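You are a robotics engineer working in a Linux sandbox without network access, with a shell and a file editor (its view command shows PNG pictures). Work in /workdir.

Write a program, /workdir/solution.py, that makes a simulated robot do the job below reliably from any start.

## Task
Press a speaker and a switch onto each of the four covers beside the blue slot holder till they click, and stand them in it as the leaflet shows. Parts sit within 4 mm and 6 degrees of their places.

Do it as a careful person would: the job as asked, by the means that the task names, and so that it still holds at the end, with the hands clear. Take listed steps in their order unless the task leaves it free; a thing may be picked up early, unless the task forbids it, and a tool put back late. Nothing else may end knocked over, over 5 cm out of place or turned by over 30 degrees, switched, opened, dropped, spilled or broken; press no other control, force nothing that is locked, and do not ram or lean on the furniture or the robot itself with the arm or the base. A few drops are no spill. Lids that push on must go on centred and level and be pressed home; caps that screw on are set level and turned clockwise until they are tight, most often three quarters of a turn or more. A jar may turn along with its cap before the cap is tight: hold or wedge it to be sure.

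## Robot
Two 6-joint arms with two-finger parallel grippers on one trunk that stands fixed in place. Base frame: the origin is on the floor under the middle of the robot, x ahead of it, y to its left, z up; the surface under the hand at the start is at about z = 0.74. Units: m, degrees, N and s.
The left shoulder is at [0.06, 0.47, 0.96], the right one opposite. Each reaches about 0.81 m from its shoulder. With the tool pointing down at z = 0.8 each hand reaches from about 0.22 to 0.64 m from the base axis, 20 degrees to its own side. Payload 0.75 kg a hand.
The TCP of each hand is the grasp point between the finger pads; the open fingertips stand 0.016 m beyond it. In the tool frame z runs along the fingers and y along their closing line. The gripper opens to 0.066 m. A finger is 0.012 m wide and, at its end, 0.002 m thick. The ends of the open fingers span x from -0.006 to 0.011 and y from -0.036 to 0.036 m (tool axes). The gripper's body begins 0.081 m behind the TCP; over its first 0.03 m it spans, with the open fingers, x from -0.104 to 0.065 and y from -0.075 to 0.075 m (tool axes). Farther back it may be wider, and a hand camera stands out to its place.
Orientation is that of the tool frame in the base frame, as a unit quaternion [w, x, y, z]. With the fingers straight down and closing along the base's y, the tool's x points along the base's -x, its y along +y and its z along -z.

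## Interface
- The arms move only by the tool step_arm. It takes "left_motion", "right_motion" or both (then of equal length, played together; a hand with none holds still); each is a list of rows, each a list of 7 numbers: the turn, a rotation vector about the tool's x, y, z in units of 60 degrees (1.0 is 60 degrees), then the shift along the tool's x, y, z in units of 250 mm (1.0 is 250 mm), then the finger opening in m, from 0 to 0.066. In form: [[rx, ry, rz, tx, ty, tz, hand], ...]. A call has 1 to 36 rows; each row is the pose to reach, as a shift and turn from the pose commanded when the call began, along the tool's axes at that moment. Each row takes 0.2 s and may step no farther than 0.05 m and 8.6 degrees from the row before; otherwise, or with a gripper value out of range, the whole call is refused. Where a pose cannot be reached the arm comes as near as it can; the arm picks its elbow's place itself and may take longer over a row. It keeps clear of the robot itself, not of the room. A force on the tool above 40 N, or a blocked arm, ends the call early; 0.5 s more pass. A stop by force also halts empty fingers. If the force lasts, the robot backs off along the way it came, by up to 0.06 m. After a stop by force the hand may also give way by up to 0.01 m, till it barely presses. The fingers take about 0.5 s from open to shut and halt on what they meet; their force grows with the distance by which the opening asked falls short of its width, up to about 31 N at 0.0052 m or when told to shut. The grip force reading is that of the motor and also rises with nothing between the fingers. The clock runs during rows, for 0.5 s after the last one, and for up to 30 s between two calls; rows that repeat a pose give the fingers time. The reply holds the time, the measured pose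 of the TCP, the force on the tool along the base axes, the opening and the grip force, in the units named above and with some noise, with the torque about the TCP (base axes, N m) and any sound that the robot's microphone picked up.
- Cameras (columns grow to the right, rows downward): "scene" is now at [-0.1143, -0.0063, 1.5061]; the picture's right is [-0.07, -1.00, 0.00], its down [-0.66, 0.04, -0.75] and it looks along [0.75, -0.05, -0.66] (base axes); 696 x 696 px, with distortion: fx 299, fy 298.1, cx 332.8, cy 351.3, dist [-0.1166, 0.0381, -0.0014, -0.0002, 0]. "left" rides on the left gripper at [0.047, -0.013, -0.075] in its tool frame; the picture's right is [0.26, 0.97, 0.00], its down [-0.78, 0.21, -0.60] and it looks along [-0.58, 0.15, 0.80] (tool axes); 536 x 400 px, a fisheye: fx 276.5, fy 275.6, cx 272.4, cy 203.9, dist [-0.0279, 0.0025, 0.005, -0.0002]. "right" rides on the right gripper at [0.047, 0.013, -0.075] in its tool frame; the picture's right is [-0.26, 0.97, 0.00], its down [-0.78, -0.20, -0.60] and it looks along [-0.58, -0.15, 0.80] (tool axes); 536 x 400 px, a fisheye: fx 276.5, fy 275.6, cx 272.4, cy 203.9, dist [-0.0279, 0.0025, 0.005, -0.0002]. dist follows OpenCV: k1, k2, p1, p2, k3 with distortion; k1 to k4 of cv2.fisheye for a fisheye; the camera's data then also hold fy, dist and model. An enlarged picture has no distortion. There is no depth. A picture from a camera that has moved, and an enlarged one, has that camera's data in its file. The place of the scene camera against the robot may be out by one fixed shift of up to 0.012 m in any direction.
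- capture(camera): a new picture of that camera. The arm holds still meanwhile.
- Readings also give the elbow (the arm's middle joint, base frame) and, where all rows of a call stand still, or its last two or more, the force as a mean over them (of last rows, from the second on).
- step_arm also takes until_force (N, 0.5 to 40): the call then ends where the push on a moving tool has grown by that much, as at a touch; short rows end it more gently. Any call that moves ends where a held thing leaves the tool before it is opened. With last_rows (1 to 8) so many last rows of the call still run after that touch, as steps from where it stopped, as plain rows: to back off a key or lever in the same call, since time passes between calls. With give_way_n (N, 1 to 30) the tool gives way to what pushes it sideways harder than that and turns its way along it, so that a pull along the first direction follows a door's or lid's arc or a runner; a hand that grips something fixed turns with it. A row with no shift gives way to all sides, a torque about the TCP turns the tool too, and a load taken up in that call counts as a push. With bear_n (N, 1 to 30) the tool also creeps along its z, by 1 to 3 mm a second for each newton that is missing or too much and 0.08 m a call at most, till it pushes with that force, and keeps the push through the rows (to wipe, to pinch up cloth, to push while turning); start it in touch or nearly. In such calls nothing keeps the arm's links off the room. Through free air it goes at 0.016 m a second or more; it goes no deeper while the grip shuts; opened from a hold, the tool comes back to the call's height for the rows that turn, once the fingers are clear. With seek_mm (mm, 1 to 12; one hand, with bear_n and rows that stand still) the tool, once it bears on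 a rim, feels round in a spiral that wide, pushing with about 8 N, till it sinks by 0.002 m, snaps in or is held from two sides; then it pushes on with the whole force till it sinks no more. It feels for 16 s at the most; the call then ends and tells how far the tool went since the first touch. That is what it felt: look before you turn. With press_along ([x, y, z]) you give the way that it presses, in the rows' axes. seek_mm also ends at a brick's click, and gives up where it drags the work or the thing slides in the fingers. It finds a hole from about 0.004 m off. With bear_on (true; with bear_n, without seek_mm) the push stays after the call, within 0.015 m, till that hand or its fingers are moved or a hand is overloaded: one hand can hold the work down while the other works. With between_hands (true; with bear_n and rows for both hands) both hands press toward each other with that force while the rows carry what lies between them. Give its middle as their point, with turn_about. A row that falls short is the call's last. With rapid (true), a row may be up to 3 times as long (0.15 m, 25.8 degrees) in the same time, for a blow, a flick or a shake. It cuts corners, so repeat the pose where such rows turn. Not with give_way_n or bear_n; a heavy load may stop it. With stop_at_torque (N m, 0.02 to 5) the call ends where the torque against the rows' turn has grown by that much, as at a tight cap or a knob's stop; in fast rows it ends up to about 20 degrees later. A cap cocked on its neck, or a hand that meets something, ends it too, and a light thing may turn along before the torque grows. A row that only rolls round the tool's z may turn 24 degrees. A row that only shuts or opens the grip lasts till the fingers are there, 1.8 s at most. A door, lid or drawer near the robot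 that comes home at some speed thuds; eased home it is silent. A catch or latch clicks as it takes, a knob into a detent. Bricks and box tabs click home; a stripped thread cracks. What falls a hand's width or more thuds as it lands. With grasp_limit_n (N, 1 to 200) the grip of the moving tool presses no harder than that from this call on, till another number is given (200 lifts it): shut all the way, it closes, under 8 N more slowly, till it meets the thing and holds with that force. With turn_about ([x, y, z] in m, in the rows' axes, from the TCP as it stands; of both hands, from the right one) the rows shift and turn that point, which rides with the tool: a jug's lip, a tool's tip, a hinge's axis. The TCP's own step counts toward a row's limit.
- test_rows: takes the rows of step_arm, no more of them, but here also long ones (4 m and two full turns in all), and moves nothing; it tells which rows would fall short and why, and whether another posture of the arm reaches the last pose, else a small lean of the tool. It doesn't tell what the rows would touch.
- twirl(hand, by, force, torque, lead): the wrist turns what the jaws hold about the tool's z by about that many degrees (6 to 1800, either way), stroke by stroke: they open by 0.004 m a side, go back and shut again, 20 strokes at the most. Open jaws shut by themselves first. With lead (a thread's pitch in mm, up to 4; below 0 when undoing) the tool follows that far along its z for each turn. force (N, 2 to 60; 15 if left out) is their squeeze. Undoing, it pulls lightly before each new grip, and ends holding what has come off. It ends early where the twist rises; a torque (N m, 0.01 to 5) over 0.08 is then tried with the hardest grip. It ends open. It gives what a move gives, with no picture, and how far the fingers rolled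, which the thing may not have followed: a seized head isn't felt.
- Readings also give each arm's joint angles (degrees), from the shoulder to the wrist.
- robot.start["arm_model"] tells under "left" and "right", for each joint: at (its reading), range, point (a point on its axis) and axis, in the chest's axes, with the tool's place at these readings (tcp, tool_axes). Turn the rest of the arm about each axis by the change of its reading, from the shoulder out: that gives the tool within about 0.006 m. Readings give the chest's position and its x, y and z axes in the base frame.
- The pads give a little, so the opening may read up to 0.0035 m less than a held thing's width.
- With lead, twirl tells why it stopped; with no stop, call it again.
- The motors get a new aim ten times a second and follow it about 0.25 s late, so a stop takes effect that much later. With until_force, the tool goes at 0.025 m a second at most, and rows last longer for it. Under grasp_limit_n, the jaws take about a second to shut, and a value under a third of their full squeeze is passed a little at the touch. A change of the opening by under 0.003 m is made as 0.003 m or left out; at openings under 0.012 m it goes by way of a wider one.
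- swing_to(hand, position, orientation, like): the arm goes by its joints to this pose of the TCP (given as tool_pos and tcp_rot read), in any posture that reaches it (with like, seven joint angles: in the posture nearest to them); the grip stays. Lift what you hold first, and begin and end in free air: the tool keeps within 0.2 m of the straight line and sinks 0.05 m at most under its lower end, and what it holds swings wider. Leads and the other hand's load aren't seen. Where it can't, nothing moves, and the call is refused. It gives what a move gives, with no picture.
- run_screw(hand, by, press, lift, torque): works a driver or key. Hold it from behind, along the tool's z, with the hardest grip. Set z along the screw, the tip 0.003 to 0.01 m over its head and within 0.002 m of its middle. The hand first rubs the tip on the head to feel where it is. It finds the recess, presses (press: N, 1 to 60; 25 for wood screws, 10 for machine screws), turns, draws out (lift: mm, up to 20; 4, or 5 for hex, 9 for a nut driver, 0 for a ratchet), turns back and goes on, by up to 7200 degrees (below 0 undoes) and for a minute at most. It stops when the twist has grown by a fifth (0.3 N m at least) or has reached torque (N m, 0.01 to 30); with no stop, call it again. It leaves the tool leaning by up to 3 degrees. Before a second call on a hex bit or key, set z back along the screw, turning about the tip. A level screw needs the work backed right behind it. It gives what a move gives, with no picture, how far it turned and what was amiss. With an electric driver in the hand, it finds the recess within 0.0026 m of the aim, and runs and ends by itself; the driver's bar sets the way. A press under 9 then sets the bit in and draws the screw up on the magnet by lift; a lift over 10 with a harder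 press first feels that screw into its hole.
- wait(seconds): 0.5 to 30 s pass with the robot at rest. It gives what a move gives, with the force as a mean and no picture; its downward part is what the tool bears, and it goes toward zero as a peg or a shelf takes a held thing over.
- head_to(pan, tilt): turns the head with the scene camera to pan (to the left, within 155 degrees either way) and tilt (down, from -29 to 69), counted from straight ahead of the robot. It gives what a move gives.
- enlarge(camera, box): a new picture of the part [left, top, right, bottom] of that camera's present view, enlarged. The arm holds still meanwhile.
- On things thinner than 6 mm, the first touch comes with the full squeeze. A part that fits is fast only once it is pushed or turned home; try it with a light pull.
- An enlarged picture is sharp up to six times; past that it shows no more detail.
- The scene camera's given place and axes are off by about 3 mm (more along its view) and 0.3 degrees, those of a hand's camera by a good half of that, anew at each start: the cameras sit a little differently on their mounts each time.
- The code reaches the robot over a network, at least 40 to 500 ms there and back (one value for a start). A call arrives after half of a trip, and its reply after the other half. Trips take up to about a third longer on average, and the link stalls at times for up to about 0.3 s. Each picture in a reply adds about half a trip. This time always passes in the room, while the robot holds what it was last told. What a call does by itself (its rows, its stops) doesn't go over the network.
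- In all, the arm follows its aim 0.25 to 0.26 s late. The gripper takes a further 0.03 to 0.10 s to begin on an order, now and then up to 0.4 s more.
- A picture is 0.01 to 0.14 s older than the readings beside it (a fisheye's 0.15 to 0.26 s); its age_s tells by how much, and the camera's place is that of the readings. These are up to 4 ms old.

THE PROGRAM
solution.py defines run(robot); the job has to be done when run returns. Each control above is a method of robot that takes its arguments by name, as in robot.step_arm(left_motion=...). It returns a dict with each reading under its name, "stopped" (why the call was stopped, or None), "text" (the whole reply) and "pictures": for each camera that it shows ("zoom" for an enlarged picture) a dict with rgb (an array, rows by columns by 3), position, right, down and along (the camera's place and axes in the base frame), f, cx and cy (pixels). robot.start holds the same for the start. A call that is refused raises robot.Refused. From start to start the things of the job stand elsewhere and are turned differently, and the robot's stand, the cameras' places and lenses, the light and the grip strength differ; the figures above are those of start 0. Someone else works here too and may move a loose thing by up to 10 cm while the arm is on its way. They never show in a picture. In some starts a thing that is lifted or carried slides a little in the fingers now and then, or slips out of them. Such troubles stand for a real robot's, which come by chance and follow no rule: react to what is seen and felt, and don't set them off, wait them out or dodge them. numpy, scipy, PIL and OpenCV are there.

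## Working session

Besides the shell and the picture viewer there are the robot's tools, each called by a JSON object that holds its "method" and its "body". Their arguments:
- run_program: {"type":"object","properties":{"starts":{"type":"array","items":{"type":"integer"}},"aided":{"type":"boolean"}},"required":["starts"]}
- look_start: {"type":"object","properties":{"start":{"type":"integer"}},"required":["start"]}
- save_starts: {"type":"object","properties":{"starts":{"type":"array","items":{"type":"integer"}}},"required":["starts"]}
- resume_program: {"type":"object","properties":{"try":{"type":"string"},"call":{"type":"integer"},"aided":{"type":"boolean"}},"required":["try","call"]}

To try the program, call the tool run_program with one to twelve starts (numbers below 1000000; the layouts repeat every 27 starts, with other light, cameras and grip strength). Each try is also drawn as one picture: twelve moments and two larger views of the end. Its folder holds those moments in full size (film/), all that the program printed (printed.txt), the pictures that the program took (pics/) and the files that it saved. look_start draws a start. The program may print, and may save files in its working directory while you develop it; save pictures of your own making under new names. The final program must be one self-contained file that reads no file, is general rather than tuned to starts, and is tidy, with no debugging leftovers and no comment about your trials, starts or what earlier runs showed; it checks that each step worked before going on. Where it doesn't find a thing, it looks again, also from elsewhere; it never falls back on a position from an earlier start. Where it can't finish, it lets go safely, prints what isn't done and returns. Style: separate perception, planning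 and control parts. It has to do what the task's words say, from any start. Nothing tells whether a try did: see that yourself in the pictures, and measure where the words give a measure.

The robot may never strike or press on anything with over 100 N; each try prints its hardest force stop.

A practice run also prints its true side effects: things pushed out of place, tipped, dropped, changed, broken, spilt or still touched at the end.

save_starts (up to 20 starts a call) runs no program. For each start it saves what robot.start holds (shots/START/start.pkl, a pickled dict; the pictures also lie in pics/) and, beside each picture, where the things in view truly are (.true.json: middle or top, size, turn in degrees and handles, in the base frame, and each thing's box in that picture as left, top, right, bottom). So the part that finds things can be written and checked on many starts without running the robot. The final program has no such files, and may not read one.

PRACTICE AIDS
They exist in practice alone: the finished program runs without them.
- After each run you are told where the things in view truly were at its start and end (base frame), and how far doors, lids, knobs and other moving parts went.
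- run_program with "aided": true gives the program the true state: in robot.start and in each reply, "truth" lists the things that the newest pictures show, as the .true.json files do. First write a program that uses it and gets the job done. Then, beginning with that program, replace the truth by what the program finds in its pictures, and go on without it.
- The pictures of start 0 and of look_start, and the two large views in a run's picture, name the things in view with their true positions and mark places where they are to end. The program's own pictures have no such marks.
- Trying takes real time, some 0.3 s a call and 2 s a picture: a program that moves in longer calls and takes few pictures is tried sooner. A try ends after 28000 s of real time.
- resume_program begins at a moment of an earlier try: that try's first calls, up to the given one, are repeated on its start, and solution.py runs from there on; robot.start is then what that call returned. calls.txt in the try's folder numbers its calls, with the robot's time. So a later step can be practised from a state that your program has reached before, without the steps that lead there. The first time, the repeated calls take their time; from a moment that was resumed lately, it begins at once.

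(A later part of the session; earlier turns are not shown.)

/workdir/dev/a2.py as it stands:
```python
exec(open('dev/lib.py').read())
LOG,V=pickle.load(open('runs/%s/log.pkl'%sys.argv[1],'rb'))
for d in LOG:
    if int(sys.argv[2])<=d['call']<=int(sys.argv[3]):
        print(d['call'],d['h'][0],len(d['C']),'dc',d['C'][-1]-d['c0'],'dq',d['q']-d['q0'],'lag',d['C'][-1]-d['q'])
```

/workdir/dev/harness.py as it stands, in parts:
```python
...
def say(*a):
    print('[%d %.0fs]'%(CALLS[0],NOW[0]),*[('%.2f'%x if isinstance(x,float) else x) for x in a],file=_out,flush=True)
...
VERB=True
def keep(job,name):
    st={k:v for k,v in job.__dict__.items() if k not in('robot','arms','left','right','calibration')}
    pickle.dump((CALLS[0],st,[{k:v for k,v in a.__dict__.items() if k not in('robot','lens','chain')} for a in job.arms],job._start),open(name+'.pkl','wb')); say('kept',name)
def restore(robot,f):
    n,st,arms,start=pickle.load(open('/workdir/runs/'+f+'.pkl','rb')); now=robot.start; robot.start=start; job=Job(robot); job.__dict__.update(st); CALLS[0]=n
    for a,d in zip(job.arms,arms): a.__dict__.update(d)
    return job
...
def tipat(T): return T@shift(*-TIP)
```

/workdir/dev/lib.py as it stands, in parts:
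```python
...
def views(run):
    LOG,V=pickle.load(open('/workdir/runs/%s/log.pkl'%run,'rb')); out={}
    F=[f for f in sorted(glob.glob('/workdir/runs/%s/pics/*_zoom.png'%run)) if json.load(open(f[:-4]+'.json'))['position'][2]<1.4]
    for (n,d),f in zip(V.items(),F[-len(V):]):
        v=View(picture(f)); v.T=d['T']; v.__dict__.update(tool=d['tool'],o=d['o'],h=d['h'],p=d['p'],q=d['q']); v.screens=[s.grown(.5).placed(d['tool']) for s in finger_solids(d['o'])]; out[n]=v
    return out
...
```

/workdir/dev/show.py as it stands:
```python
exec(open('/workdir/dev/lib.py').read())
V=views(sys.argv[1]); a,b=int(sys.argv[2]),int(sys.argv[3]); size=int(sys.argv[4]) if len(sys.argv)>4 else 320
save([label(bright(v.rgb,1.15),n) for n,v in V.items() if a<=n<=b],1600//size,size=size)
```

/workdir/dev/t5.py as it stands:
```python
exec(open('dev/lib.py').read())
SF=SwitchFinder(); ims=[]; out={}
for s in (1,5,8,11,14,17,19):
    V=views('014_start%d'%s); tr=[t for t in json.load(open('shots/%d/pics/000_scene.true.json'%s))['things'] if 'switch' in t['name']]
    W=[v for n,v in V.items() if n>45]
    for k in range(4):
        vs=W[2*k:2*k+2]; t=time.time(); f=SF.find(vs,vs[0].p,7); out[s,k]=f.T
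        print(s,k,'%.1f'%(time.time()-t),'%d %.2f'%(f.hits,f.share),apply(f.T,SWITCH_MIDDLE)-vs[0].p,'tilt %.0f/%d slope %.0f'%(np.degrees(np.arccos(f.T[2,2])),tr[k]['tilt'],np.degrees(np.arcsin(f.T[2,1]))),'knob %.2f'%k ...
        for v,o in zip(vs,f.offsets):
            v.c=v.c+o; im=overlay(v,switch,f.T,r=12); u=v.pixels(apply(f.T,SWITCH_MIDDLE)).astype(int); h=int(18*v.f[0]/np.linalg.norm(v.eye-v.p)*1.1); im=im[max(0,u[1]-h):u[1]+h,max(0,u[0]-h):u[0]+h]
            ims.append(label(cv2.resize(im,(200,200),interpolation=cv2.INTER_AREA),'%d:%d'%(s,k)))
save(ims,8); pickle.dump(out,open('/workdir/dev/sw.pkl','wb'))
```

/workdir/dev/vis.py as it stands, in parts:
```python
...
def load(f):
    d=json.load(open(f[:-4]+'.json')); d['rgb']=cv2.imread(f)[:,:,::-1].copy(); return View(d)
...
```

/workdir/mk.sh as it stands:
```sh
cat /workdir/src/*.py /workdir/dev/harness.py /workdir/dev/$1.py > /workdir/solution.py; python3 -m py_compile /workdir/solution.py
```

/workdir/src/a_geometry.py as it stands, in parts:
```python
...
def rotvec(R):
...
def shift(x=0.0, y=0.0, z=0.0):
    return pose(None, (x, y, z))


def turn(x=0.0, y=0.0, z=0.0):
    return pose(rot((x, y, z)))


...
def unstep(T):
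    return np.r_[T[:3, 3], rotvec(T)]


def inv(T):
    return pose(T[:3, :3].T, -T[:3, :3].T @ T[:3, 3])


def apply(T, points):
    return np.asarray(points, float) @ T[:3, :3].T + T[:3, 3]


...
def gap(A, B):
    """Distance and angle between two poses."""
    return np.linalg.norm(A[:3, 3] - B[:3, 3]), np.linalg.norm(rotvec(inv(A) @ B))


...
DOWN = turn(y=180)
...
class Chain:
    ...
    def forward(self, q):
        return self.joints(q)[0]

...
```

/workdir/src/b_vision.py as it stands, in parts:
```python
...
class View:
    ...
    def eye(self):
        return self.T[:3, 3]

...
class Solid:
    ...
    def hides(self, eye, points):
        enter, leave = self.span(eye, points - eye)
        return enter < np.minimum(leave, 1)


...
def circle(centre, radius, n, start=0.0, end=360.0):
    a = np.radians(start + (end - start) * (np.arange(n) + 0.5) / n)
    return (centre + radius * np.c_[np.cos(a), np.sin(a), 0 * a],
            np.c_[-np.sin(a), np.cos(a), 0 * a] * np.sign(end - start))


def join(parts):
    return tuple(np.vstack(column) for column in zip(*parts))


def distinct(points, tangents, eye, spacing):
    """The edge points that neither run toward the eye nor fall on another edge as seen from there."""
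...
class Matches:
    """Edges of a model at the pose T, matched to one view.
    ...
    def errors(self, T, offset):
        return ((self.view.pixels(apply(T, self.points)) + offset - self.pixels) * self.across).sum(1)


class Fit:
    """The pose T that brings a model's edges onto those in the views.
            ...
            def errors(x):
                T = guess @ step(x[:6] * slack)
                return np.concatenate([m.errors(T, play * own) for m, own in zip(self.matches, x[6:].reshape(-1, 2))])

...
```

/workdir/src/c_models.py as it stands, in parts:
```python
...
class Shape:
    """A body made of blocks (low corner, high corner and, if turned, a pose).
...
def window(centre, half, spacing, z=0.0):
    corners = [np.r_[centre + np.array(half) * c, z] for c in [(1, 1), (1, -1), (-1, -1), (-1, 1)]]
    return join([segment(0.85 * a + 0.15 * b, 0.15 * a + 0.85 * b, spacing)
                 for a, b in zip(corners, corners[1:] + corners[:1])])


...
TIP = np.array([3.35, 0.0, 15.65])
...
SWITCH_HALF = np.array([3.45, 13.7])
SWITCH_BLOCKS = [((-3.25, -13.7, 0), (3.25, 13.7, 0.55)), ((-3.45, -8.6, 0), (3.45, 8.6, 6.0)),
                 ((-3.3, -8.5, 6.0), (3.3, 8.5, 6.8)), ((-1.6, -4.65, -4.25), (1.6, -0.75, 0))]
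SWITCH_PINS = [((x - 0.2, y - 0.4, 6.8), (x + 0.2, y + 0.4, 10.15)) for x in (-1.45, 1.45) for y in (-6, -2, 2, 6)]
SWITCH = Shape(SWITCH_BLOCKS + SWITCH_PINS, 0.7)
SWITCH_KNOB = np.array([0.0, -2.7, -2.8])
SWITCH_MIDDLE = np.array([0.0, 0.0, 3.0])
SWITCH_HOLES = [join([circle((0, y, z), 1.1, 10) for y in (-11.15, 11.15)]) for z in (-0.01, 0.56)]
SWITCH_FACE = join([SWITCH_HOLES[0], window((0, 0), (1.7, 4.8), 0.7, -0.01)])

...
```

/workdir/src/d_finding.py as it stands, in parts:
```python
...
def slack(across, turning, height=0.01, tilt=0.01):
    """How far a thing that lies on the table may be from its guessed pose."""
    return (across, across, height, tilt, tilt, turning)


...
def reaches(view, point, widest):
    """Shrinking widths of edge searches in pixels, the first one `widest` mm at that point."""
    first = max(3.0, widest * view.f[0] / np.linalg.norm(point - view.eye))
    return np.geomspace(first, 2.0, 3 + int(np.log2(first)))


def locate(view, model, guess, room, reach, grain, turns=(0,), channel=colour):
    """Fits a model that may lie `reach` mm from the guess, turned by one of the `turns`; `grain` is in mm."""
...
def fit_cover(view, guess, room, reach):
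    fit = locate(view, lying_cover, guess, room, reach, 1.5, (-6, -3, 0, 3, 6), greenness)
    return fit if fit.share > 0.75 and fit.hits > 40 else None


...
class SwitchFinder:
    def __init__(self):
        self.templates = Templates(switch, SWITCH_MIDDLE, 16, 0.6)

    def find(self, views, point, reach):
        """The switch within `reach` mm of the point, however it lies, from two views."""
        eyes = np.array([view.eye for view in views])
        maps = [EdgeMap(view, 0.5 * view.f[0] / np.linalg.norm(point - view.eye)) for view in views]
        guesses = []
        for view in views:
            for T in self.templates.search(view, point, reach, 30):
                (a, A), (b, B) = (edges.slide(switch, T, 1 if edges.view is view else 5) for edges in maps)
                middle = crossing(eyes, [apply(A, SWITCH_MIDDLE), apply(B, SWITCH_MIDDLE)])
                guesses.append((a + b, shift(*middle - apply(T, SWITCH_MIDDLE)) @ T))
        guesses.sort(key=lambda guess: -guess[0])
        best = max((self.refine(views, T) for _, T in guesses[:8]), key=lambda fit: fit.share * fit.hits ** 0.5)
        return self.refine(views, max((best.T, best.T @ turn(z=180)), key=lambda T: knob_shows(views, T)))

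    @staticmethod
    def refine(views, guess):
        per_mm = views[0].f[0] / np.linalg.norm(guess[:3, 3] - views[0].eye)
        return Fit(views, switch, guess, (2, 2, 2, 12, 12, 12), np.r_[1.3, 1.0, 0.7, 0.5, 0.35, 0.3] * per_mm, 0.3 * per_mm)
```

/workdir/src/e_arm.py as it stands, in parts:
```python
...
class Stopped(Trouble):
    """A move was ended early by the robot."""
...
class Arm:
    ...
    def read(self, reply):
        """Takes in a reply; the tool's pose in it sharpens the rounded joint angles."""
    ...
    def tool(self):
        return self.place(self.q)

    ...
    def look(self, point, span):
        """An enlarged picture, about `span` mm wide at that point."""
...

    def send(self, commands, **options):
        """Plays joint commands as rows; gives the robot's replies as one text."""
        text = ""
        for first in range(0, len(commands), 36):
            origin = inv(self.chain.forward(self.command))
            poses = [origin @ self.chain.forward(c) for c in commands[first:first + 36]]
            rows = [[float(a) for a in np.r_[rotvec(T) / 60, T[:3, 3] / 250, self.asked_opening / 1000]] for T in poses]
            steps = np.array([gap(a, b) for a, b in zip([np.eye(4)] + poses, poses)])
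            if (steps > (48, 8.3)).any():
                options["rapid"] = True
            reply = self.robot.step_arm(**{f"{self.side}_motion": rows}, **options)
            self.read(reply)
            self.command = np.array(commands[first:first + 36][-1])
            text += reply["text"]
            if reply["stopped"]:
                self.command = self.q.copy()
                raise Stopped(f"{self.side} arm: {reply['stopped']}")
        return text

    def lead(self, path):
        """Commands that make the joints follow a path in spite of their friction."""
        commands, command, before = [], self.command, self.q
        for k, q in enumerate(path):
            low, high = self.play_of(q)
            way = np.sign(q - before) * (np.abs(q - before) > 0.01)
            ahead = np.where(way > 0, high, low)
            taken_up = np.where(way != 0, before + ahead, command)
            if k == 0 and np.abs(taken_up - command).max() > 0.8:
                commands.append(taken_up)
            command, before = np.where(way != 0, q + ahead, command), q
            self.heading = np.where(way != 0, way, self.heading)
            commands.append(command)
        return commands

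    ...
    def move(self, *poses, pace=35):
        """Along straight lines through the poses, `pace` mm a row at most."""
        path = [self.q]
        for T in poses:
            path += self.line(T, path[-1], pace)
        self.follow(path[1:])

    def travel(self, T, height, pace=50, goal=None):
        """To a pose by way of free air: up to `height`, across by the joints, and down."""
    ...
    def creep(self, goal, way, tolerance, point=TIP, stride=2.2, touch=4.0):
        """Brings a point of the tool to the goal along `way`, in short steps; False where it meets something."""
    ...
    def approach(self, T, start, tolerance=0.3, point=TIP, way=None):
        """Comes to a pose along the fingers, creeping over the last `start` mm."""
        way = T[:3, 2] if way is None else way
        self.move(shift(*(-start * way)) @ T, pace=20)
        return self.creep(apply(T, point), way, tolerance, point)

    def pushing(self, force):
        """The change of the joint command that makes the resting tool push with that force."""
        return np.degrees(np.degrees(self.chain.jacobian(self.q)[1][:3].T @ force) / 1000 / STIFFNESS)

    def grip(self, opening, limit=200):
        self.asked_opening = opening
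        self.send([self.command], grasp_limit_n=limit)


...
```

View /tmp/m.png

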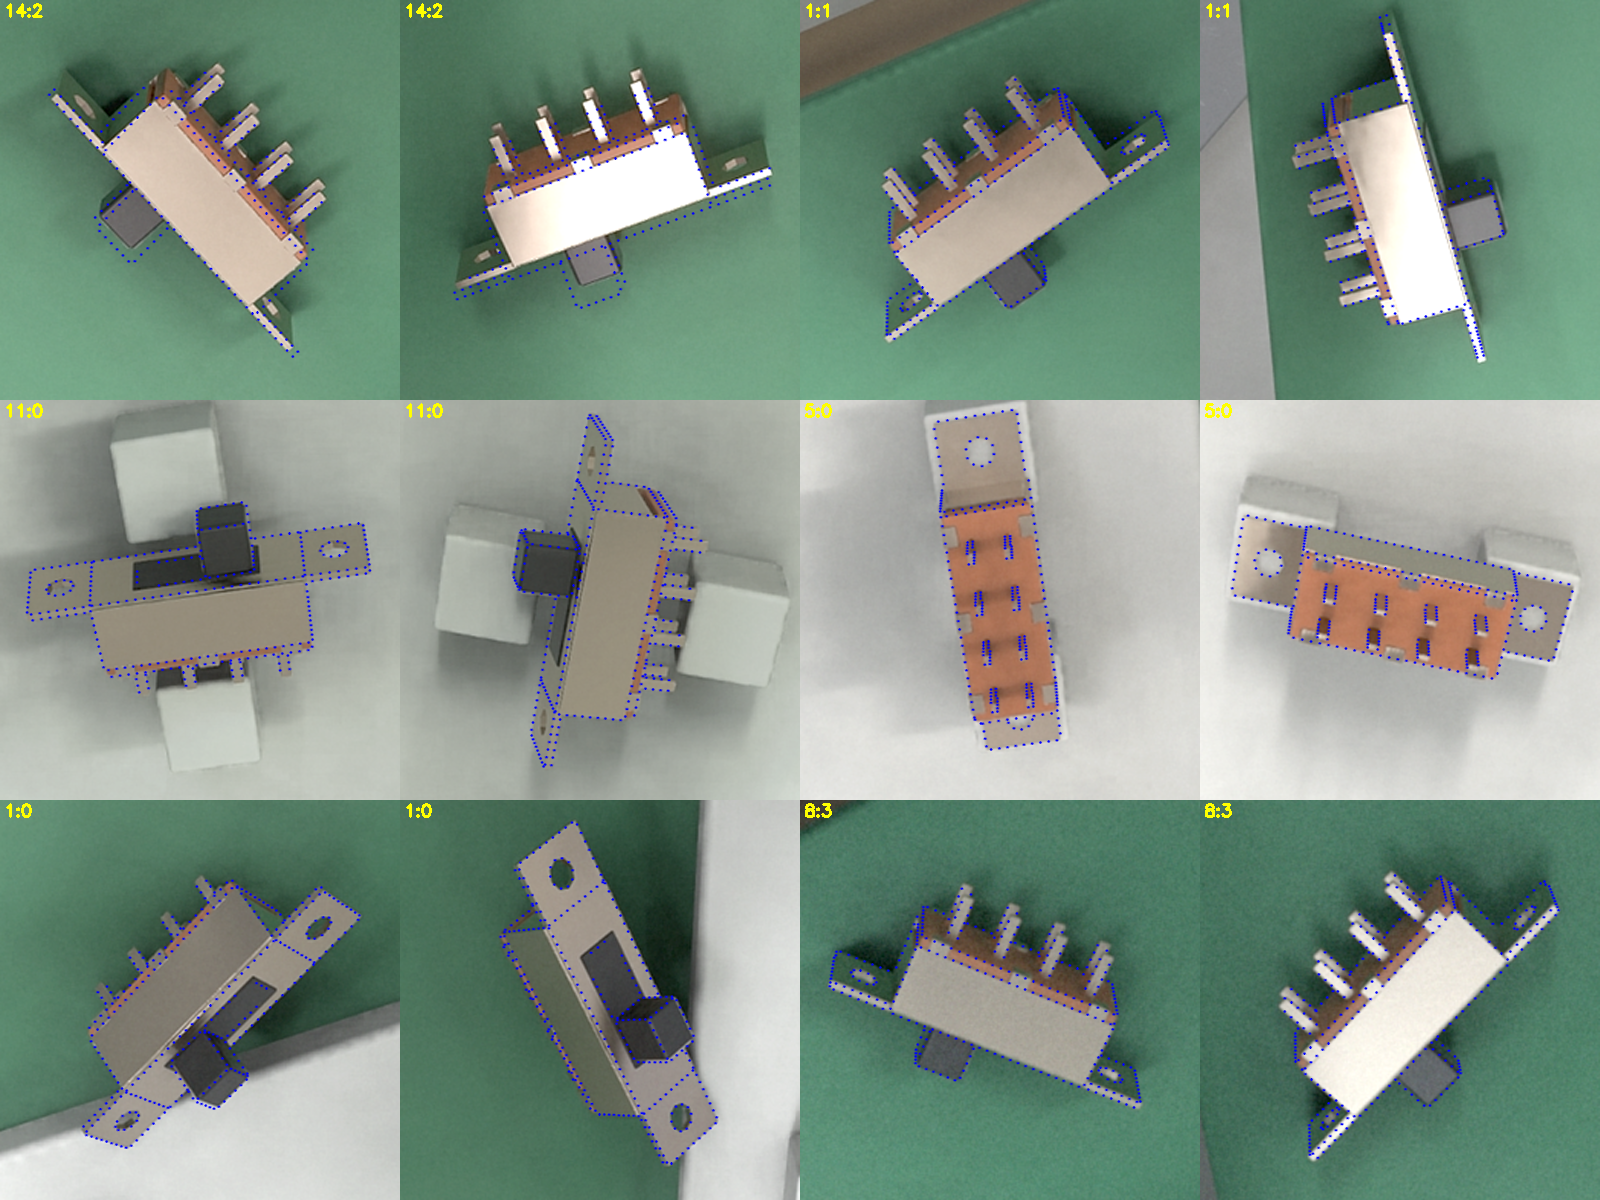

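```bash
cd /workdir && cat > dev/t7.py <<'E'
exec(open('dev/lib.py').read())
P=pickle.load(open('dev/sw.pkl','rb')); D=[]
for s in (1,5,8,11,14,17,19):
    W=[v for n,v in views('014_start%d'%s).items() if n>45]
    for k in range(4):
        if (s,k)==(14,2): continue
        vs=W[2*k:2*k+2]; f=SwitchFinder.refine(vs,P[s,k])
        for v,o in zip(vs,f.offsets): v.c=v.c+o
        D.append([vs,f.T])
p=dict(fw=3.25,fl=13.7,ft=.55,bw=3.45,bl=8.6,bh=6.0,ow=3.3,ol=8.5,oh=6.8,kw=1.6,k0=4.65,k1=.75,kh=4.25,px=1.45,pw=.2,pl=.4,ph=10.15,py=2.,hr=1.1,hy=11.15,sw=1.9,sl=5.2)
def make(p):
    globals().update(p)
    S=Shape([((-fw,-fl,0),(fw,fl,ft)),((-bw,-bl,.2),(bw,bl,bh)),((-ow,-ol,bh),(ow,ol,oh)),((-kw,-k0,-kh),(kw,-k1,0))]+[((x-pw,y-pl,oh),(x+pw,y+pl,ph)) for x in(-px,px) for y in(-3*py,-py,py,3*py)],.7)
    H=[join([circle((0,y,z),hr,10) for y in(-hy,hy)]) for z in(-.01,ft+.01)]; F=join([H[0],window((0,0),(sw,sl),.7,-.01)])
    def m(eye):
        a,b=H[1] if eye[2]>0 else F; seen=~S.hides(eye,a)&(abs(eye[2])>.25*np.linalg.norm(eye))
        return [(*distinct(*join([S(eye)[0][:2],(a[seen],b[seen])]),eye,.7),colour,0,2.)]
    return m
def score(p):
    m=make(p); t=0;n=0
    for vs,T in D:
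        for v in vs: M=Matches(v,m,T,2.5,np.zeros(2)); t+=np.exp(-M.errors(T,0)**2/2/.6**2).sum(); n+=M.looked
    return t/n
for it in range(2):
    for k in p:
        d=np.array([-.16,-.08,0,.08,.16])*(.4 if k=='py' else 1); sc=[score({**p,k:p[k]+x}) for x in d]; p[k]=round(p[k]+d[np.argmax(sc)],2)
    m=make(p); sh=[]
    for d in D:
        f=Fit(d[0],m,d[1],(2,2,2,12,12,12),(3,2.5),2); d[1]=f.T; sh.append(f.share)
        for v,o in zip(d[0],f.offsets): v.c=v.c+o
    print({k:float(v) for k,v in p.items()},max(sc),np.mean(sh),np.min(sh),flush=True)
E
python3 dev/t7.py
```

```text
{'fw': 3.25, 'fl': 13.7, 'ft': 0.63, 'bw': 3.45, 'bl': 8.6, 'bh': 5.92, 'ow': 3.3, 'ol': 8.42, 'oh': 6.72, 'kw': 1.76, 'k0': 4.49, 'k1': 0.75, 'kh': 4.25, 'px': 1.45, 'pw': 0.2, 'pl': 0.4, 'ph': 10.31, 'py': 2.03, 'hr': 1.1, 'hy': 11.07, 'sw': 1.98, 'sl': 5.2} 0.598997955082415 0.6499907938967087 0.56732223903177
{'fw': 3.25, 'fl': 13.7, 'ft': 0.63, 'bw': 3.45, 'bl': 8.6, 'bh': 5.92, 'ow': 3.3, 'ol': 8.42, 'oh': 6.72, 'kw': 1.84, 'k0': 4.49, 'k1': 0.75, 'kh': 4.25, 'px': 1.45, 'pw': 0.2, 'pl': 0.4, 'ph': 10.39, 'py': 2.03, 'hr': 1.1, 'hy': 11.07, 'sw': 1.98, 'sl': 5.2} 0.616590047550503 0.6566745141105315 0.5744360902255639
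```

```bash
cd /workdir && python3 - <<'E'
p='src/c_models.py'; s=open(p).read()
a=s.index("SWITCH_BLOCKS ="); b=s.index("SWITCH = Shape")
s=s[:a]+'''SWITCH_BLOCKS = [((-3.25, -13.7, 0), (3.25, 13.7, 0.6)), ((-3.45, -8.6, 0.2), (3.45, 8.6, 5.95)),
                 ((-3.3, -8.45, 5.95), (3.3, 8.45, 6.75)), ((-1.8, -4.5, -4.25), (1.8, -0.75, 0))]
SWITCH_PINS = [((x - 0.2, y - 0.4, 6.75), (x + 0.2, y + 0.4, 10.3))
               for x in (-1.45, 1.45) for y in (-6.1, -2.03, 2.03, 6.1)]
'''+s[b:]
s=s.replace("for y in (-11.15, 11.15)]) for z in (-0.01, 0.56)]","for y in (-11.1, 11.1)]) for z in (-0.01, 0.61)]").replace("window((0, 0), (1.7, 4.8), 0.7, -0.01)","window((0, 0), (2.0, 5.2), 0.7, -0.01)")
open(p,'w').write(s)
p='src/d_finding.py'; s=open(p).read()
s=s.replace('''        best = max((self.refine(views, T) for _, T in guesses[:8]), key=lambda fit: fit.share * fit.hits ** 0.5)
''','''        best = self.best(views, [T for _, T in guesses[:6]])
        about = shift(*SWITCH_MIDDLE)
        best = self.best(views, [best.T @ about @ turn(y=roll) @ inv(about) for roll in (-20, -10, 0, 10, 20)])
''').replace('''    @staticmethod
    def refine(''','''    def best(self, views, guesses):
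        return max((self.refine(views, T) for T in guesses), key=lambda fit: fit.share * fit.hits ** 0.5)

    @staticmethod
    def refine(''')
open(p,'w').write(s)

p='src/e_arm.py'; s=open(p).read()
a=s.index("    def send("); b=s.index("    def lead(")
s=s[:a]+'''    def send(self, commands, **options):
        """Plays joint commands as rows; gives the robot's replies as one text."""
        fine = [self.command]
        for command in commands:
            distance, angle = gap(self.chain.forward(fine[-1]), self.chain.forward(command))
            fine += list(np.linspace(fine[-1], command, 2 + int(max(distance / 110, angle / 20)))[1:])
        text = ""
        for first in range(1, len(fine), 36):
            origin = inv(self.chain.forward(self.command))
            poses = [origin @ self.chain.forward(c) for c in fine[first:first + 36]]
            rows = [[float(a) for a in np.r_[rotvec(T) / 60, T[:3, 3] / 250, self.asked_opening / 1000]] for T in poses]
            rapid = (np.array([gap(a, b) for a, b in zip([np.eye(4)] + poses, poses)]) > (48, 8.3)).any()
            reply = self.robot.step_arm(**{f"{self.side}_motion": rows}, rapid=bool(rapid), **options)
            self.read(reply)
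            self.command = fine[first:first + 36][-1]
            text += reply["text"]
            if reply["stopped"]:
                self.command = self.q.copy()
                raise Stopped(f"{self.side} arm: {reply['stopped']}")
        return text

'''+s[b:]
open(p,'w').write(s)
E
python3 dev/t5.py | awk '{print $1,$2,$4,$5,$(NF-8),$(NF-7),$(NF-6),$(NF-5),$(NF-4)}' | tr '\n' ';'; echo; python3 dev/a2.py 014_start1 53 61; grep -B2 -A12 Trace runs/014_start6/log.txt | head -20 | cut -c1-150
cat > dev/x8.py <<'E'
def experiment(robot):
    job=restore(robot,'013_start27/pressed'); L,R=job.arms; W=job.W
    S=job.board@shift(54,-20,14); GS=tipat(shift(0,0,1.5)@turn(z=-90)@DOWN); say('tool x in switch',GS[:3,0])
    L.asked_opening=20; L.travel(shift(z=30)@S@GS,820); v=L.look(S[:3,3],55); f=locate(v,switch,S,slack(3,5,.7,1),6,.4,(-6,0,6)); say('switch',f.share,unstep(inv(S)@f.T)); S=f.T
    L.approach(S@GS,6); L.look(S[:3,3],45)
    L.grip(0); say('grip',L.opening); G=inv(S)@L.tool; L.move(shift(z=30)@L.tool); v=L.look(apply(L.tool,TIP),45); f=Fit([v],switch,L.tool@inv(G),(1,1,.5,3,3,3),reaches(v,S[:3,3],1.5)); say('in hand',f.share,unstep(G@inv(L.tool)@f.T),np.sqrt(np.diag(f.covariance)))
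    job.G=G=inv(f.T)@L.tool; seat=shift(45.1,-7.9,4.5)
    L.travel(shift(z=40)@W@seat@G,800); v=L.look(apply(W,(20,-10,0)),220); f=fit_cover(v,W,slack(3,1,1,.3),5); say('cover',f.share,f.hits,unstep(inv(W)@f.T),np.sqrt(np.diag(f.covariance))); job.W=W=f.T
    L.look(apply(W@seat,(0,0,0)),50)
    T=W@seat@G; pt=inv(G)[:3,3]; L.approach(shift(z=8)@T,5,.3,pt); v=L.look(apply(W,(30,-10,0)),220); f=Fit([v],lying_cover,W,slack(3,1,1,.3),(4,3,2,2)); say('cover',f.share,f.hits,unstep(inv(W)@f.T),np.sqrt(np.diag(f.covariance))); L.look(apply(L.tool,TIP),50); keep(job,'above')
    for z in (6,4.5,3,2,1,0,-1):
        L.creep(apply(W@seat,(0,0,z)),np.array([0,0,-1.]),.3,pt,1.5); say(z,L.force,unstep(inv(W@seat)@L.tool@inv(G)))
        if z in (3,1,-1): L.look(apply(L.tool,TIP),50)
    c0=L.command.copy()
    for F in (4,8,12,16,20,25,30):
        L.send([c0+L.pushing(np.array([0,0,-F]))]*2); say(F,L.force,unstep(inv(W@seat)@L.tool@inv(G)))
    L.look(apply(L.tool,TIP),50)
    L.send([c0]); L.grip(20); L.move(shift(z=30)@L.tool); L.look(apply(W@seat,(0,0,0)),50); keep(job,'pressed')
E
sh mk.sh x8
```

```text
1 0 402 0.66 tilt 138/138 slope -1 knob;1 1 455 0.74 tilt 90/90 slope 0 knob;1 2 434 0.70 tilt 90/90 slope 0 knob;1 3 345 0.58 tilt 0/0 slope -0 knob;5 0 368 0.66 -1.84] tilt 0/0 slope 0;5 1 420 0.69 ] tilt 90/90 slope -0;5 2 424 0.68 -1.46] tilt 135/134 slope -7;5 3 471 0.67 -1.48] tilt 90/90 slope 0;8 0 391 0.64 tilt 86/86 slope 19 knob;8 1 417 0.59 -1.98] tilt 127/127 slope 14;8 2 306 0.66 -1.76] tilt 71/72 slope 1;8 3 449 0.72 ] tilt 89/90 slope -0;11 0 385 0.62 -2.07] tilt 102/102 slope -0;11 1 475 0.68 tilt 90/90 slope 0 knob;11 2 351 0.60 -1.68] tilt 1/0 slope -0;11 3 363 0.60 -1.77] tilt 121/121 slope -21;14 0 379 0.64 -1.26] tilt 0/0 slope 0;14 1 437 0.68 -1.39] tilt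 133/133 slope -0;14 2 465 0.75 -1.57] tilt 89/90 slope 0;14 3 372 0.62 -1.37] tilt 0/0 slope 0;17 0 344 0.60 -1.56] tilt 0/0 slope -0;17 1 404 0.61 tilt 124/124 slope 0 knob;17 2 405 0.68 ] tilt 89/90 slope 1;17 3 379 0.67 -1.32] tilt 89/90 slope -0;19 0 328 0.65 -1.16] tilt 68/69 slope 1;19 1 369 0.56 -1.11] tilt 90/90 slope 0;19 2 332 0.57 -1.58] tilt 1/0 slope 0;19 3 409 0.71 tilt 89/90 slope -0 knob;
53 l 11 dc [  0.43  -0.01   0.03  -0.25  -0.03 -69.62] dq [  0.52  -0.08   0.08  -0.37   0.19 -69.3 ] lag [ 0.02 -0.18  0.    0.08 -0.39 -0.15]
55 l 11 dc [  2.24  21.75 -41.98   0.36  20.26  69.37] dq [  2.08  21.97 -41.28   0.48  19.86  69.01] lag [ 0.18 -0.39 -0.69 -0.05 -0.    0.22]
57 l 14 dc [  0.34  -0.02   0.05  -0.24  -0.04 -69.74] dq [  0.45  -0.11  -0.79  -0.37   0.23 -69.48] lag [ 0.07 -0.31  0.15  0.09 -0.26 -0.04]
59 l 11 dc [ -7.5  -13.1   17.42   0.17  -6.96  69.88] dq [ -7.39 -10.72  17.58   0.39  -7.    69.29] lag [-0.04 -2.69 -0.02 -0.13 -0.22  0.55]
61 l 10 dc [  0.63   2.58   0.    -0.25  -0.03 -69.7 ] dq [  0.52   0.4    0.19  -0.49  -0.11 -68.72] lag [ 0.07 -0.51 -0.21  0.12 -0.14 -0.43]
[4 6s]   go left [330. 450. 950.] err [105.75  27.6   12.56] [  4.39 -52.5   -7.72]
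[8 14s]   go right [ 330. -450.  950.] err [ 1.15 -0.68  1.62] [-0.13 -0.36 -0.16]
[14 18s] Traceback (most recent call last):
  File "solution.py", line 1103, in run
    try: experiment(robot)
         ~~~~~~~~~~^^^^^^^
  File "solution.py", line 1111, in experiment
    job=begin(robot); job.survey(); job.calibrate(); c=job.calibration; L,R=job.arms
                                    ~~~~~~~~~~~~~^^
  File "solution.py", line 1042, in calibrate
    arm.travel(poses[0], 880)
    ~~~~~~~~~~^^^^^^^^^^^^^^^
  File "solution.py", line 844, in travel
    self.follow(up[1:] + self.sweep(down[0], up[-1], pace) + down[1:])
    ~~~~~~~~~~~^^^^^^^^^^^^^^^^^^^^^^^^^^^^^^^^^^^^^^^^^^^^^^^^^^^^^^^
```

{"method": "resume_program", "body": {"try": "runs/013_start27", "call": 98}}

```text
start 27: the program ran to its end; ended at 187 s after 60 calls; force stops 0; side effects: none; picture: runs/015_start27/film.png
truly, at the start (base frame, m): bare safe cover middle [0.399, -0.056, 0.749], turned -87.0 degrees; bare safe cover middle [0.402, -0.232, 0.749], turned -159.0 degrees; bare safe cover middle [0.603, -0.055, 0.749], turned -84.0 degrees; bare safe cover middle [0.626, -0.212, 0.749], turned -93.0 degrees; green safe speaker middle [0.4, 0.172, 0.756], turned -90.0 degrees; silver power switch middle [0.307, 0.181, 0.743], turned -80.0 degrees; green safe speaker middle [0.4, 0.136, 0.756], turned -90.0 degrees; silver power switch middle [0.302, 0.112, 0.743], turned 73.0 degrees; green safe speaker middle [0.4, 0.1, 0.756], turned -90.0 degrees; silver power switch middle [0.302, 0.053, 0.743], turned 77.0 degrees; green safe speaker middle [0.4, 0.064, 0.756], turned -90.0 degrees; silver power switch middle [0.358, 0.064, 0.757], turned -90.0 degrees; white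 parts board middle [0.378, 0.118, 0.747], turned -90.0 degrees; grey tray middle [0.415, 0.305, 0.751], turned -90.0 degrees
truly, at the end (base frame, m): bare safe cover middle [0.381, -0.032, 0.749], turned 90.0 degrees; bare safe cover middle [0.402, -0.232, 0.749], turned -159.0 degrees; bare safe cover middle [0.603, -0.055, 0.749], turned -84.0 degrees; bare safe cover middle [0.626, -0.212, 0.749], turned -93.0 degrees; green safe speaker middle [0.4, 0.172, 0.756], turned -90.0 degrees; silver power switch middle [0.307, 0.181, 0.743], turned -80.0 degrees; green safe speaker middle [0.4, 0.136, 0.756], turned -90.0 degrees; silver power switch middle [0.302, 0.112, 0.743], turned 73.0 degrees; green safe speaker middle [0.4, 0.1, 0.756], turned -90.0 degrees; silver power switch middle [0.302, 0.053, 0.743], turned 77.0 degrees; green safe speaker middle [0.325, 0.004, 0.758], turned 90.0 degrees; silver power switch middle [0.389, 0.013, 0.749], turned 90.0 degrees; white parts board middle [0.378, 0.118, 0.747], turned -90.0 degrees; green circuit board middle [0.535, -0.467, 0.752], turned -90.0 degrees; grey tray middle [0.415, 0.305, 0.751], turned -90.0 degrees; red door shell middle [0.535, -0.634, 0.748], turned -90.0 degrees
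```

```bash
cd /workdir && grep -v "  go " runs/015_start27/log.txt | cut -c1-150; python3 dev/show.py 015_start27 0 300 400;  head -5 runs/014_start6/calls.txt; cat runs/014_start6/pics/000_left.json; python3 -c "
import pickle;S=pickle.load(open('shots/6/start.pkl','rb'));print({k:v for k,v in S.items() if 'left' in k})"
```

```text
[98 0s] tool x in switch [-0.  1. -0.]
[100 138s] switch 0.48 [-0.17  0.59 -0.09  0.12  0.1  -0.  ]
[102 141s]   nudge left [ 1.02 -0.66 -2.2 ] left [ 0.35 -0.35 -0.48] Fz 1.90
[103 142s]   nudge left [ 0.35 -0.35 -2.2 ] left [-0.46 -0.23 -0.14] Fz 2.20
[104 143s]   nudge left [-0.46 -0.23 -0.93] left [-0.55  0.27 -0.03] Fz 2.10
[105 144s]   nudge left [-0.55  0.27 -0.03] left [-0.86  0.58 -0.14] Fz 1.80
[106 144s]   nudge left [-0.86  0.58 -0.14] left [-1.05  0.78 -0.25] Fz 1.30
[108 145s] grip 5.70
[110 147s] in hand 0.11 [-0.28 -0.29 -0.16 -2.69  6.37  2.06] [0.08 0.18 0.33 0.34 0.44 0.22]
[112 151s] cover 0.98 118 [ 5.58  1.27 -0.47  0.1   0.04 -0.18] [0.16 0.11 0.2  0.23 0.25 0.11]
[115 154s]   nudge left [ 1.15  0.45 -2.03] left [ 0.45 -0.43  0.2 ] Fz 1.40
[116 155s]   nudge left [ 0.45 -0.43  0.2 ] left [-0.25  0.64  0.2 ] Fz 1.50
[117 156s]   nudge left [-0.25  0.64  0.2 ] left [-0.37  0.55 -1.9 ] Fz 1.60
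[118 156s] cover 0.91 69 [ 0.12  0.48  0.22  0.05  0.03 -0.02] [0.18 0.23 0.2  0.21 0.25 0.2 ]
[119 156s] kept above
[120 157s]   nudge left [-0.35  0.55 -1.5 ] left [ 0.36 -1.59  2.43] Fz -0.40
[121 158s]   nudge left [ 0.36 -1.59  0.03] left [ 0.41 -0.12 -1.46] Fz 2.30
[122 159s]   nudge left [ 0.41 -0.12 -1.46] left [0.14 0.15 1.75] Fz 2.10
[123 160s]   nudge left [0.14 0.15 1.75] left [-0.31 -0.02  1.75] Fz 1.30
[124 161s]   nudge left [-0.31 -0.02  1.75] left [-0.13  0.01  1.85] Fz 0.00
[124 161s] 6 [-1.7  2.8  0. ] [-0.01 -0.14  4.15  0.53 -0.68  0.02]
[125 161s]   nudge left [-0.14  0.01  0.35] left [-0.03  0.08  0.35] Fz 0.90
[126 162s]   nudge left [-0.03  0.08  0.35] left [0.09 0.18 0.44] Fz 0.00
[127 163s]   nudge left [0.09 0.18 0.44] left [0.28 0.19 0.45] Fz 0.10
[127 163s] 4.50 [0.2 1.2 0.1] [-0.19  0.27  4.05  0.53 -0.71 -0.02]
[128 164s]   nudge left [ 0.27  0.19 -1.05] left [ 0.5  -0.15 -1.07] Fz -0.20
[129 164s]   nudge left [ 0.5  -0.15 -1.07] left [ 0.28  0.17 -1.55] Fz 1.70
[130 165s]   nudge left [ 0.28  0.17 -1.5 ] left [ 0.18  0.37 -1.51] Fz 1.90
[130 165s] 3 [-1.9  3.5  1.9] [-0.37  0.19  4.56  0.51 -0.69 -0.02]
[132 166s]   nudge left [ 0.18  0.37 -1.5 ] left [ 0.18  0.39 -1.41] Fz 2.00
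[133 167s]   nudge left [ 0.18  0.39 -1.5 ] left [-0.48  1.36 -0.95] Fz 1.20
[134 168s]   nudge left [-0.48  1.36 -1.5 ] left [-0.18  0.96 -0.3 ] Fz 0.10
[135 169s]   nudge left [-0.18  0.96 -0.72] left [ 0.02  0.68 -0.42] Fz -0.90
[135 169s] 2 [ 4.3 -7.  -0.9] [-0.68  0.02  2.42  0.44 -0.57 -0.03]
[136 170s]   nudge left [ 0.02  0.68 -1.42] left [-0.16  0.42 -1.04] Fz 4.10
[136 170s] 1 [  8.6 -14.7   4.1] [-0.42 -0.16  2.04  0.46 -0.57 -0.  ]
[138 171s]   nudge left [-0.16  0.42 -1.5 ] left [-0.25  0.51 -1.29] Fz 3.50
[139 171s]   nudge left [-0.25  0.51 -1.5 ] left [-0.25  0.57 -0.49] Fz 5.60
[140 172s]   nudge left [-0.25  0.57 -0.83] left [-0.27  0.5  -0.82] Fz 4.20
[141 173s]   nudge left [-0.27  0.5  -0.82] left [-0.27  0.51 -0.83] Fz 5.20
[141 173s] 0 [ 12.  -17.    5.2] [-0.51 -0.28  0.83  0.38 -0.34  0.01]
[142 174s]   nudge left [-0.28  0.51 -1.5 ] left [-0.17  0.4  -1.5 ] Fz 3.80
[143 175s]   nudge left [-0.17  0.4  -1.5 ] left [-0.19  0.42 -1.47] Fz 4.80
[144 175s]   nudge left [-0.19  0.42 -1.5 ] left [-0.21  0.38 -1.51] Fz 5.60
[145 176s]   nudge left [-0.21  0.38 -1.5 ] left [-0.23  0.31 -1.51] Fz 5.40
[145 176s] -1 [ 10.5 -15.1   5.4] [-0.31 -0.22  0.82  0.29 -0.15 -0.06]
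[147 177s] 4 [ 4.1 -5.4  6.8] [-0.25 -0.15  0.82  0.21 -0.04 -0.07]
[148 178s] 8 [-4.1  4.9  6.8] [-0.13 -0.06  1.15  0.29  0.01 -0.03]
[149 179s] 12 [  8.3 -11.6  12.9] [-0.24 -0.16  0.84  0.28  0.02 -0.03]
[150 180s] 16 [-2.7  3.3 15.3] [-0.18 -0.26  0.36  0.3   0.17 -0.09]
[151 181s] 20 [-4.6  3.8 17. ] [-0.15 -0.24  0.28  0.29  0.21 -0.16]
[152 182s] 25 [ 2.2 -3.2 23. ] [-0.15 -0.24  0.05  0.3   0.37 -0.12]
[153 183s] 30 [  8.6 -13.3  25.7] [ 0.12  0.04 -2.89  0.29  0.42 -0.21]
[158 187s] kept pressed
1 3.0 s swing_to
2 4.2 s step_arm
3 4.5 s enlarge
4 6.5 s step_arm
5 9.7 s swing_to
{"position": [0.3595, 0.2566, 1.0962], "right": [-0.2556, 0.9668, 0.004], "down": [0.7799, 0.2037, 0.5917], "along": [0.5713, 0.1543, -0.8061], "f": 276.5, "cx": 272.4, "cy": 203.9, "fy": 275.6, "dist": [-0.0279, 0.0025, 0.005, -0.0002], "model": "fisheye", "age_s": 0.196}{'left_tool_pos': [0.406, 0.2697, 1.0211], 'left_tcp_rot': [-0.004, 0.0, 1.0, 0.002], 'left_ft_force': [-0.1, -0.4, 1.0], 'left_moment': [-0.01, -0.02, -0.01], 'left_opening': 0.066, 'left_grip_force': 0.0, 'left_joint angles': [30.0, 8.4, 0.0, 86.8, 0.1, 85.3, 29.9], 'left_elbow': [0.1491, 0.419, 1.248]}
```

View /tmp/m.png

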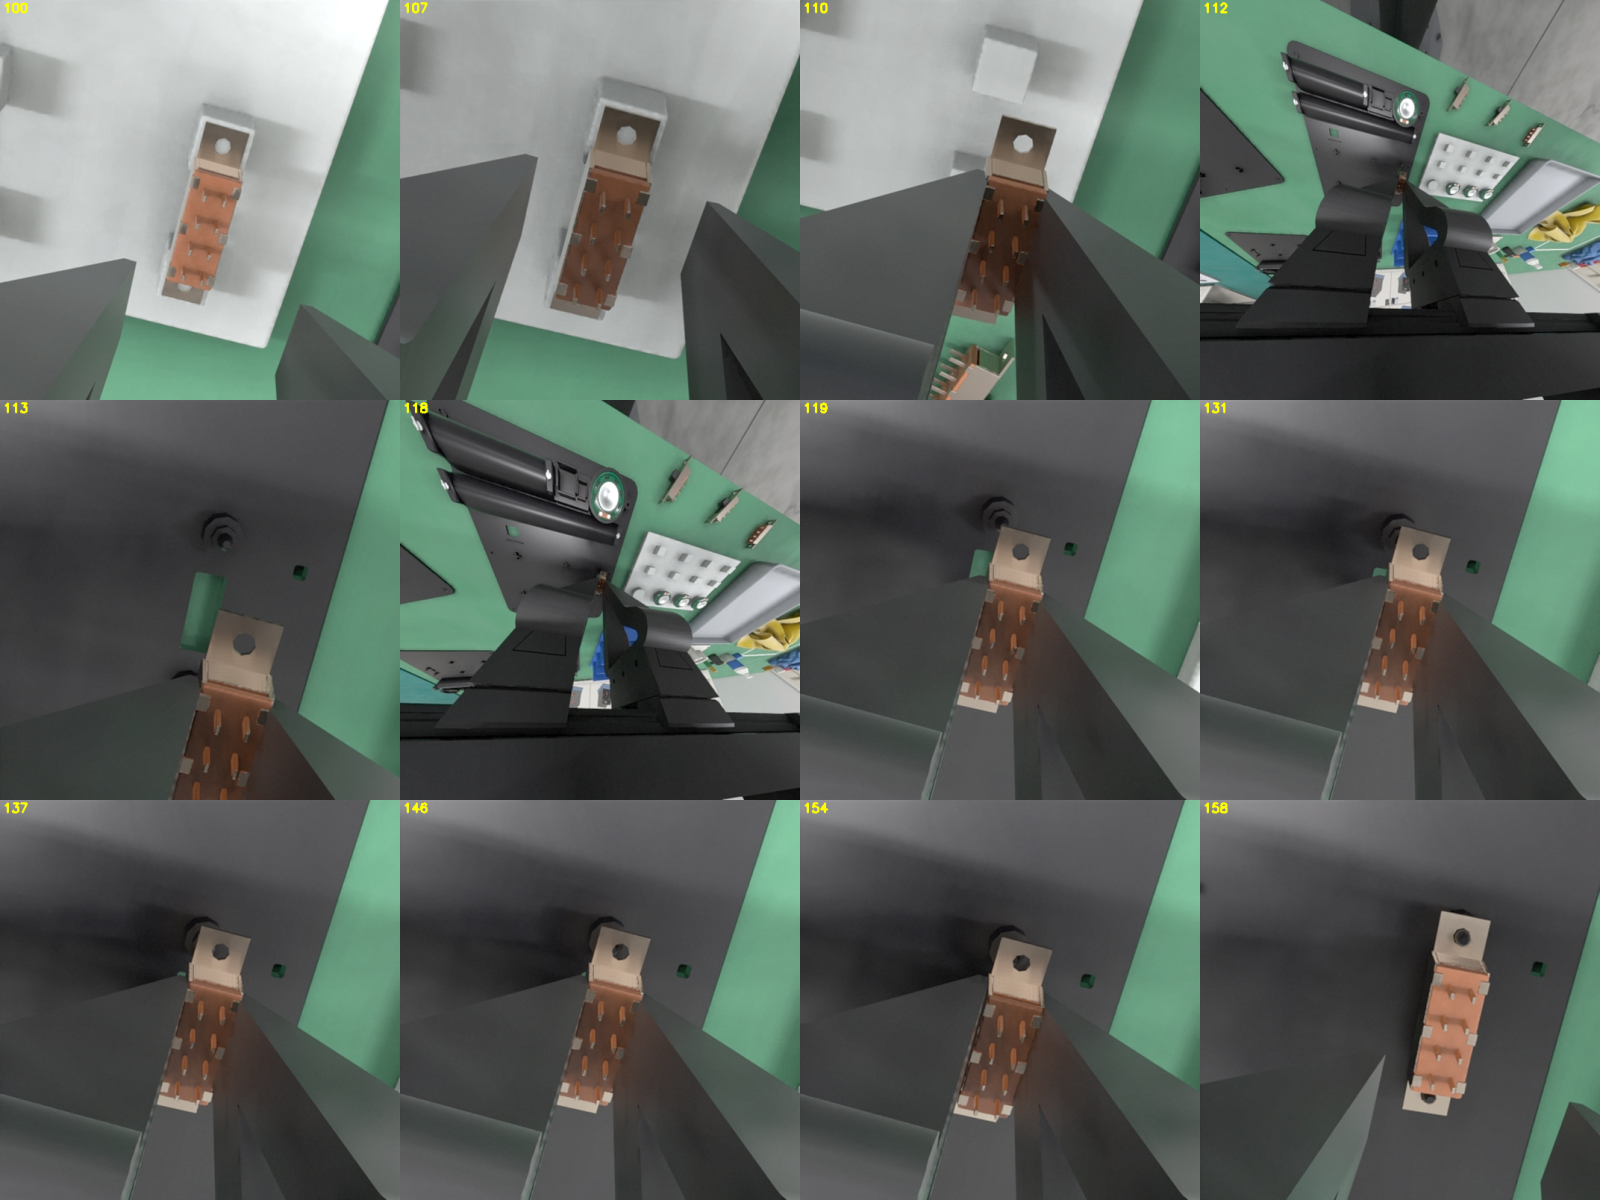

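```bash
cd /workdir && python3 - <<'E'
exec(open('dev/lib.py').read())
LOG,V=pickle.load(open('runs/014_start6/log.pkl','rb'))
for d in LOG[:2]: print(d['h'],d['q0'],d['c0'],d['C'][-1],d['q'])
E
cat > dev/x9.py <<'E'
def experiment(robot):
    global VERB
    job=restore(robot,'015_start27/pressed'); L,R=job.arms; W=job.W; seat=shift(45.1,-7.9,4.5); VERB=False
    L.grip(0); P=tipat(W@seat@shift(z=12.5)@turn(z=-90)@DOWN); L.approach(P,4); L.look(apply(L.tool,TIP),50); c0=L.command.copy()
    for F in (3,6,9,12,16,20,25,30):
        L.send([c0+L.pushing(np.array([0,0,-F]))]*2); say(F,L.force,apply(inv(W@seat)@L.tool,TIP))
    L.send([c0]); L.move(shift(z=30)@L.tool); L.grip(50); L.look(apply(W@seat,(0,0,0)),50); keep(job,'pressed')
    for j,d,n in ((5,.25,5),(4,.2,6),(3,.25,4),(2,.25,8),(1,.4,10),(0,.08,6)):
        for s in (1,-1,1):
            for k in range(n):
                c=L.command.copy(); c[j]+=s*d*(1 if j!=1 else 1); L.send([c])
E
sh mk.sh x9
```

```text
left [ -2.82 -18.76 151.51 -62.22 -22.09  48.08] [ -2.99 -20.15 151.55 -63.28 -22.26  49.41] [ -2.99 -20.15 151.55 -63.28 -22.26  49.41] [ -2.89 -18.98 151.62 -63.21 -22.1   49.29]
left [ -2.89 -18.98 151.62 -63.21 -22.1   49.29] [ -2.99 -20.15 151.55 -63.28 -22.26  49.41] [  4.33 -12.54 124.37   0.1   67.37   4.1 ] [ -1.52 -17.55 145.33 -62.01  -0.8   52.49]
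```

{"method": "resume_program", "body": {"try": "runs/015_start27", "call": 158}}

```text
start 27: the program ran to its end; ended at 299 s after 137 calls; force stops 0; side effects: none; picture: runs/016_start27/film.png
truly, at the start (base frame, m): bare safe cover middle [0.399, -0.056, 0.749], turned -87.0 degrees; bare safe cover middle [0.402, -0.232, 0.749], turned -159.0 degrees; bare safe cover middle [0.603, -0.055, 0.749], turned -84.0 degrees; bare safe cover middle [0.626, -0.212, 0.749], turned -93.0 degrees; green safe speaker middle [0.4, 0.172, 0.756], turned -90.0 degrees; silver power switch middle [0.307, 0.181, 0.743], turned -80.0 degrees; green safe speaker middle [0.4, 0.136, 0.756], turned -90.0 degrees; silver power switch middle [0.302, 0.112, 0.743], turned 73.0 degrees; green safe speaker middle [0.4, 0.1, 0.756], turned -90.0 degrees; silver power switch middle [0.302, 0.053, 0.743], turned 77.0 degrees; green safe speaker middle [0.4, 0.064, 0.756], turned -90.0 degrees; silver power switch middle [0.358, 0.064, 0.757], turned -90.0 degrees; white parts board middle [0.378, 0.118, 0.747], turned -90.0 degrees; grey tray middle [0.415, 0.305, 0.751], turned -90.0 degrees
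truly, at the end (base frame, m): bare safe cover middle [0.382, -0.025, 0.749], turned 93.0 degrees; bare safe cover middle [0.402, -0.232, 0.749], turned -159.0 degrees; bare safe cover middle [0.603, -0.055, 0.749], turned -84.0 degrees; bare safe cover middle [0.626, -0.212, 0.749], turned -93.0 degrees; green safe speaker middle [0.4, 0.172, 0.756], turned -90.0 degrees; silver power switch middle [0.307, 0.181, 0.743], turned -80.0 degrees; green safe speaker middle [0.4, 0.136, 0.756], turned -90.0 degrees; silver power switch middle [0.302, 0.112, 0.743], turned 73.0 degrees; green safe speaker middle [0.4, 0.1, 0.756], turned -90.0 degrees; silver power switch middle [0.302, 0.053, 0.743], turned 77.0 degrees; green safe speaker middle [0.324, 0.009, 0.758], turned 92.0 degrees; silver power switch middle [0.388, 0.021, 0.749], turned 92.0 degrees; white parts board middle [0.378, 0.118, 0.747], turned -90.0 degrees; grey tray middle [0.415, 0.305, 0.751], turned -90.0 degrees; green circuit board middle [0.535, -0.467, 0.752], turned -90.0 degrees; red door shell middle [0.535, -0.634, 0.748], turned -90.0 degrees
```

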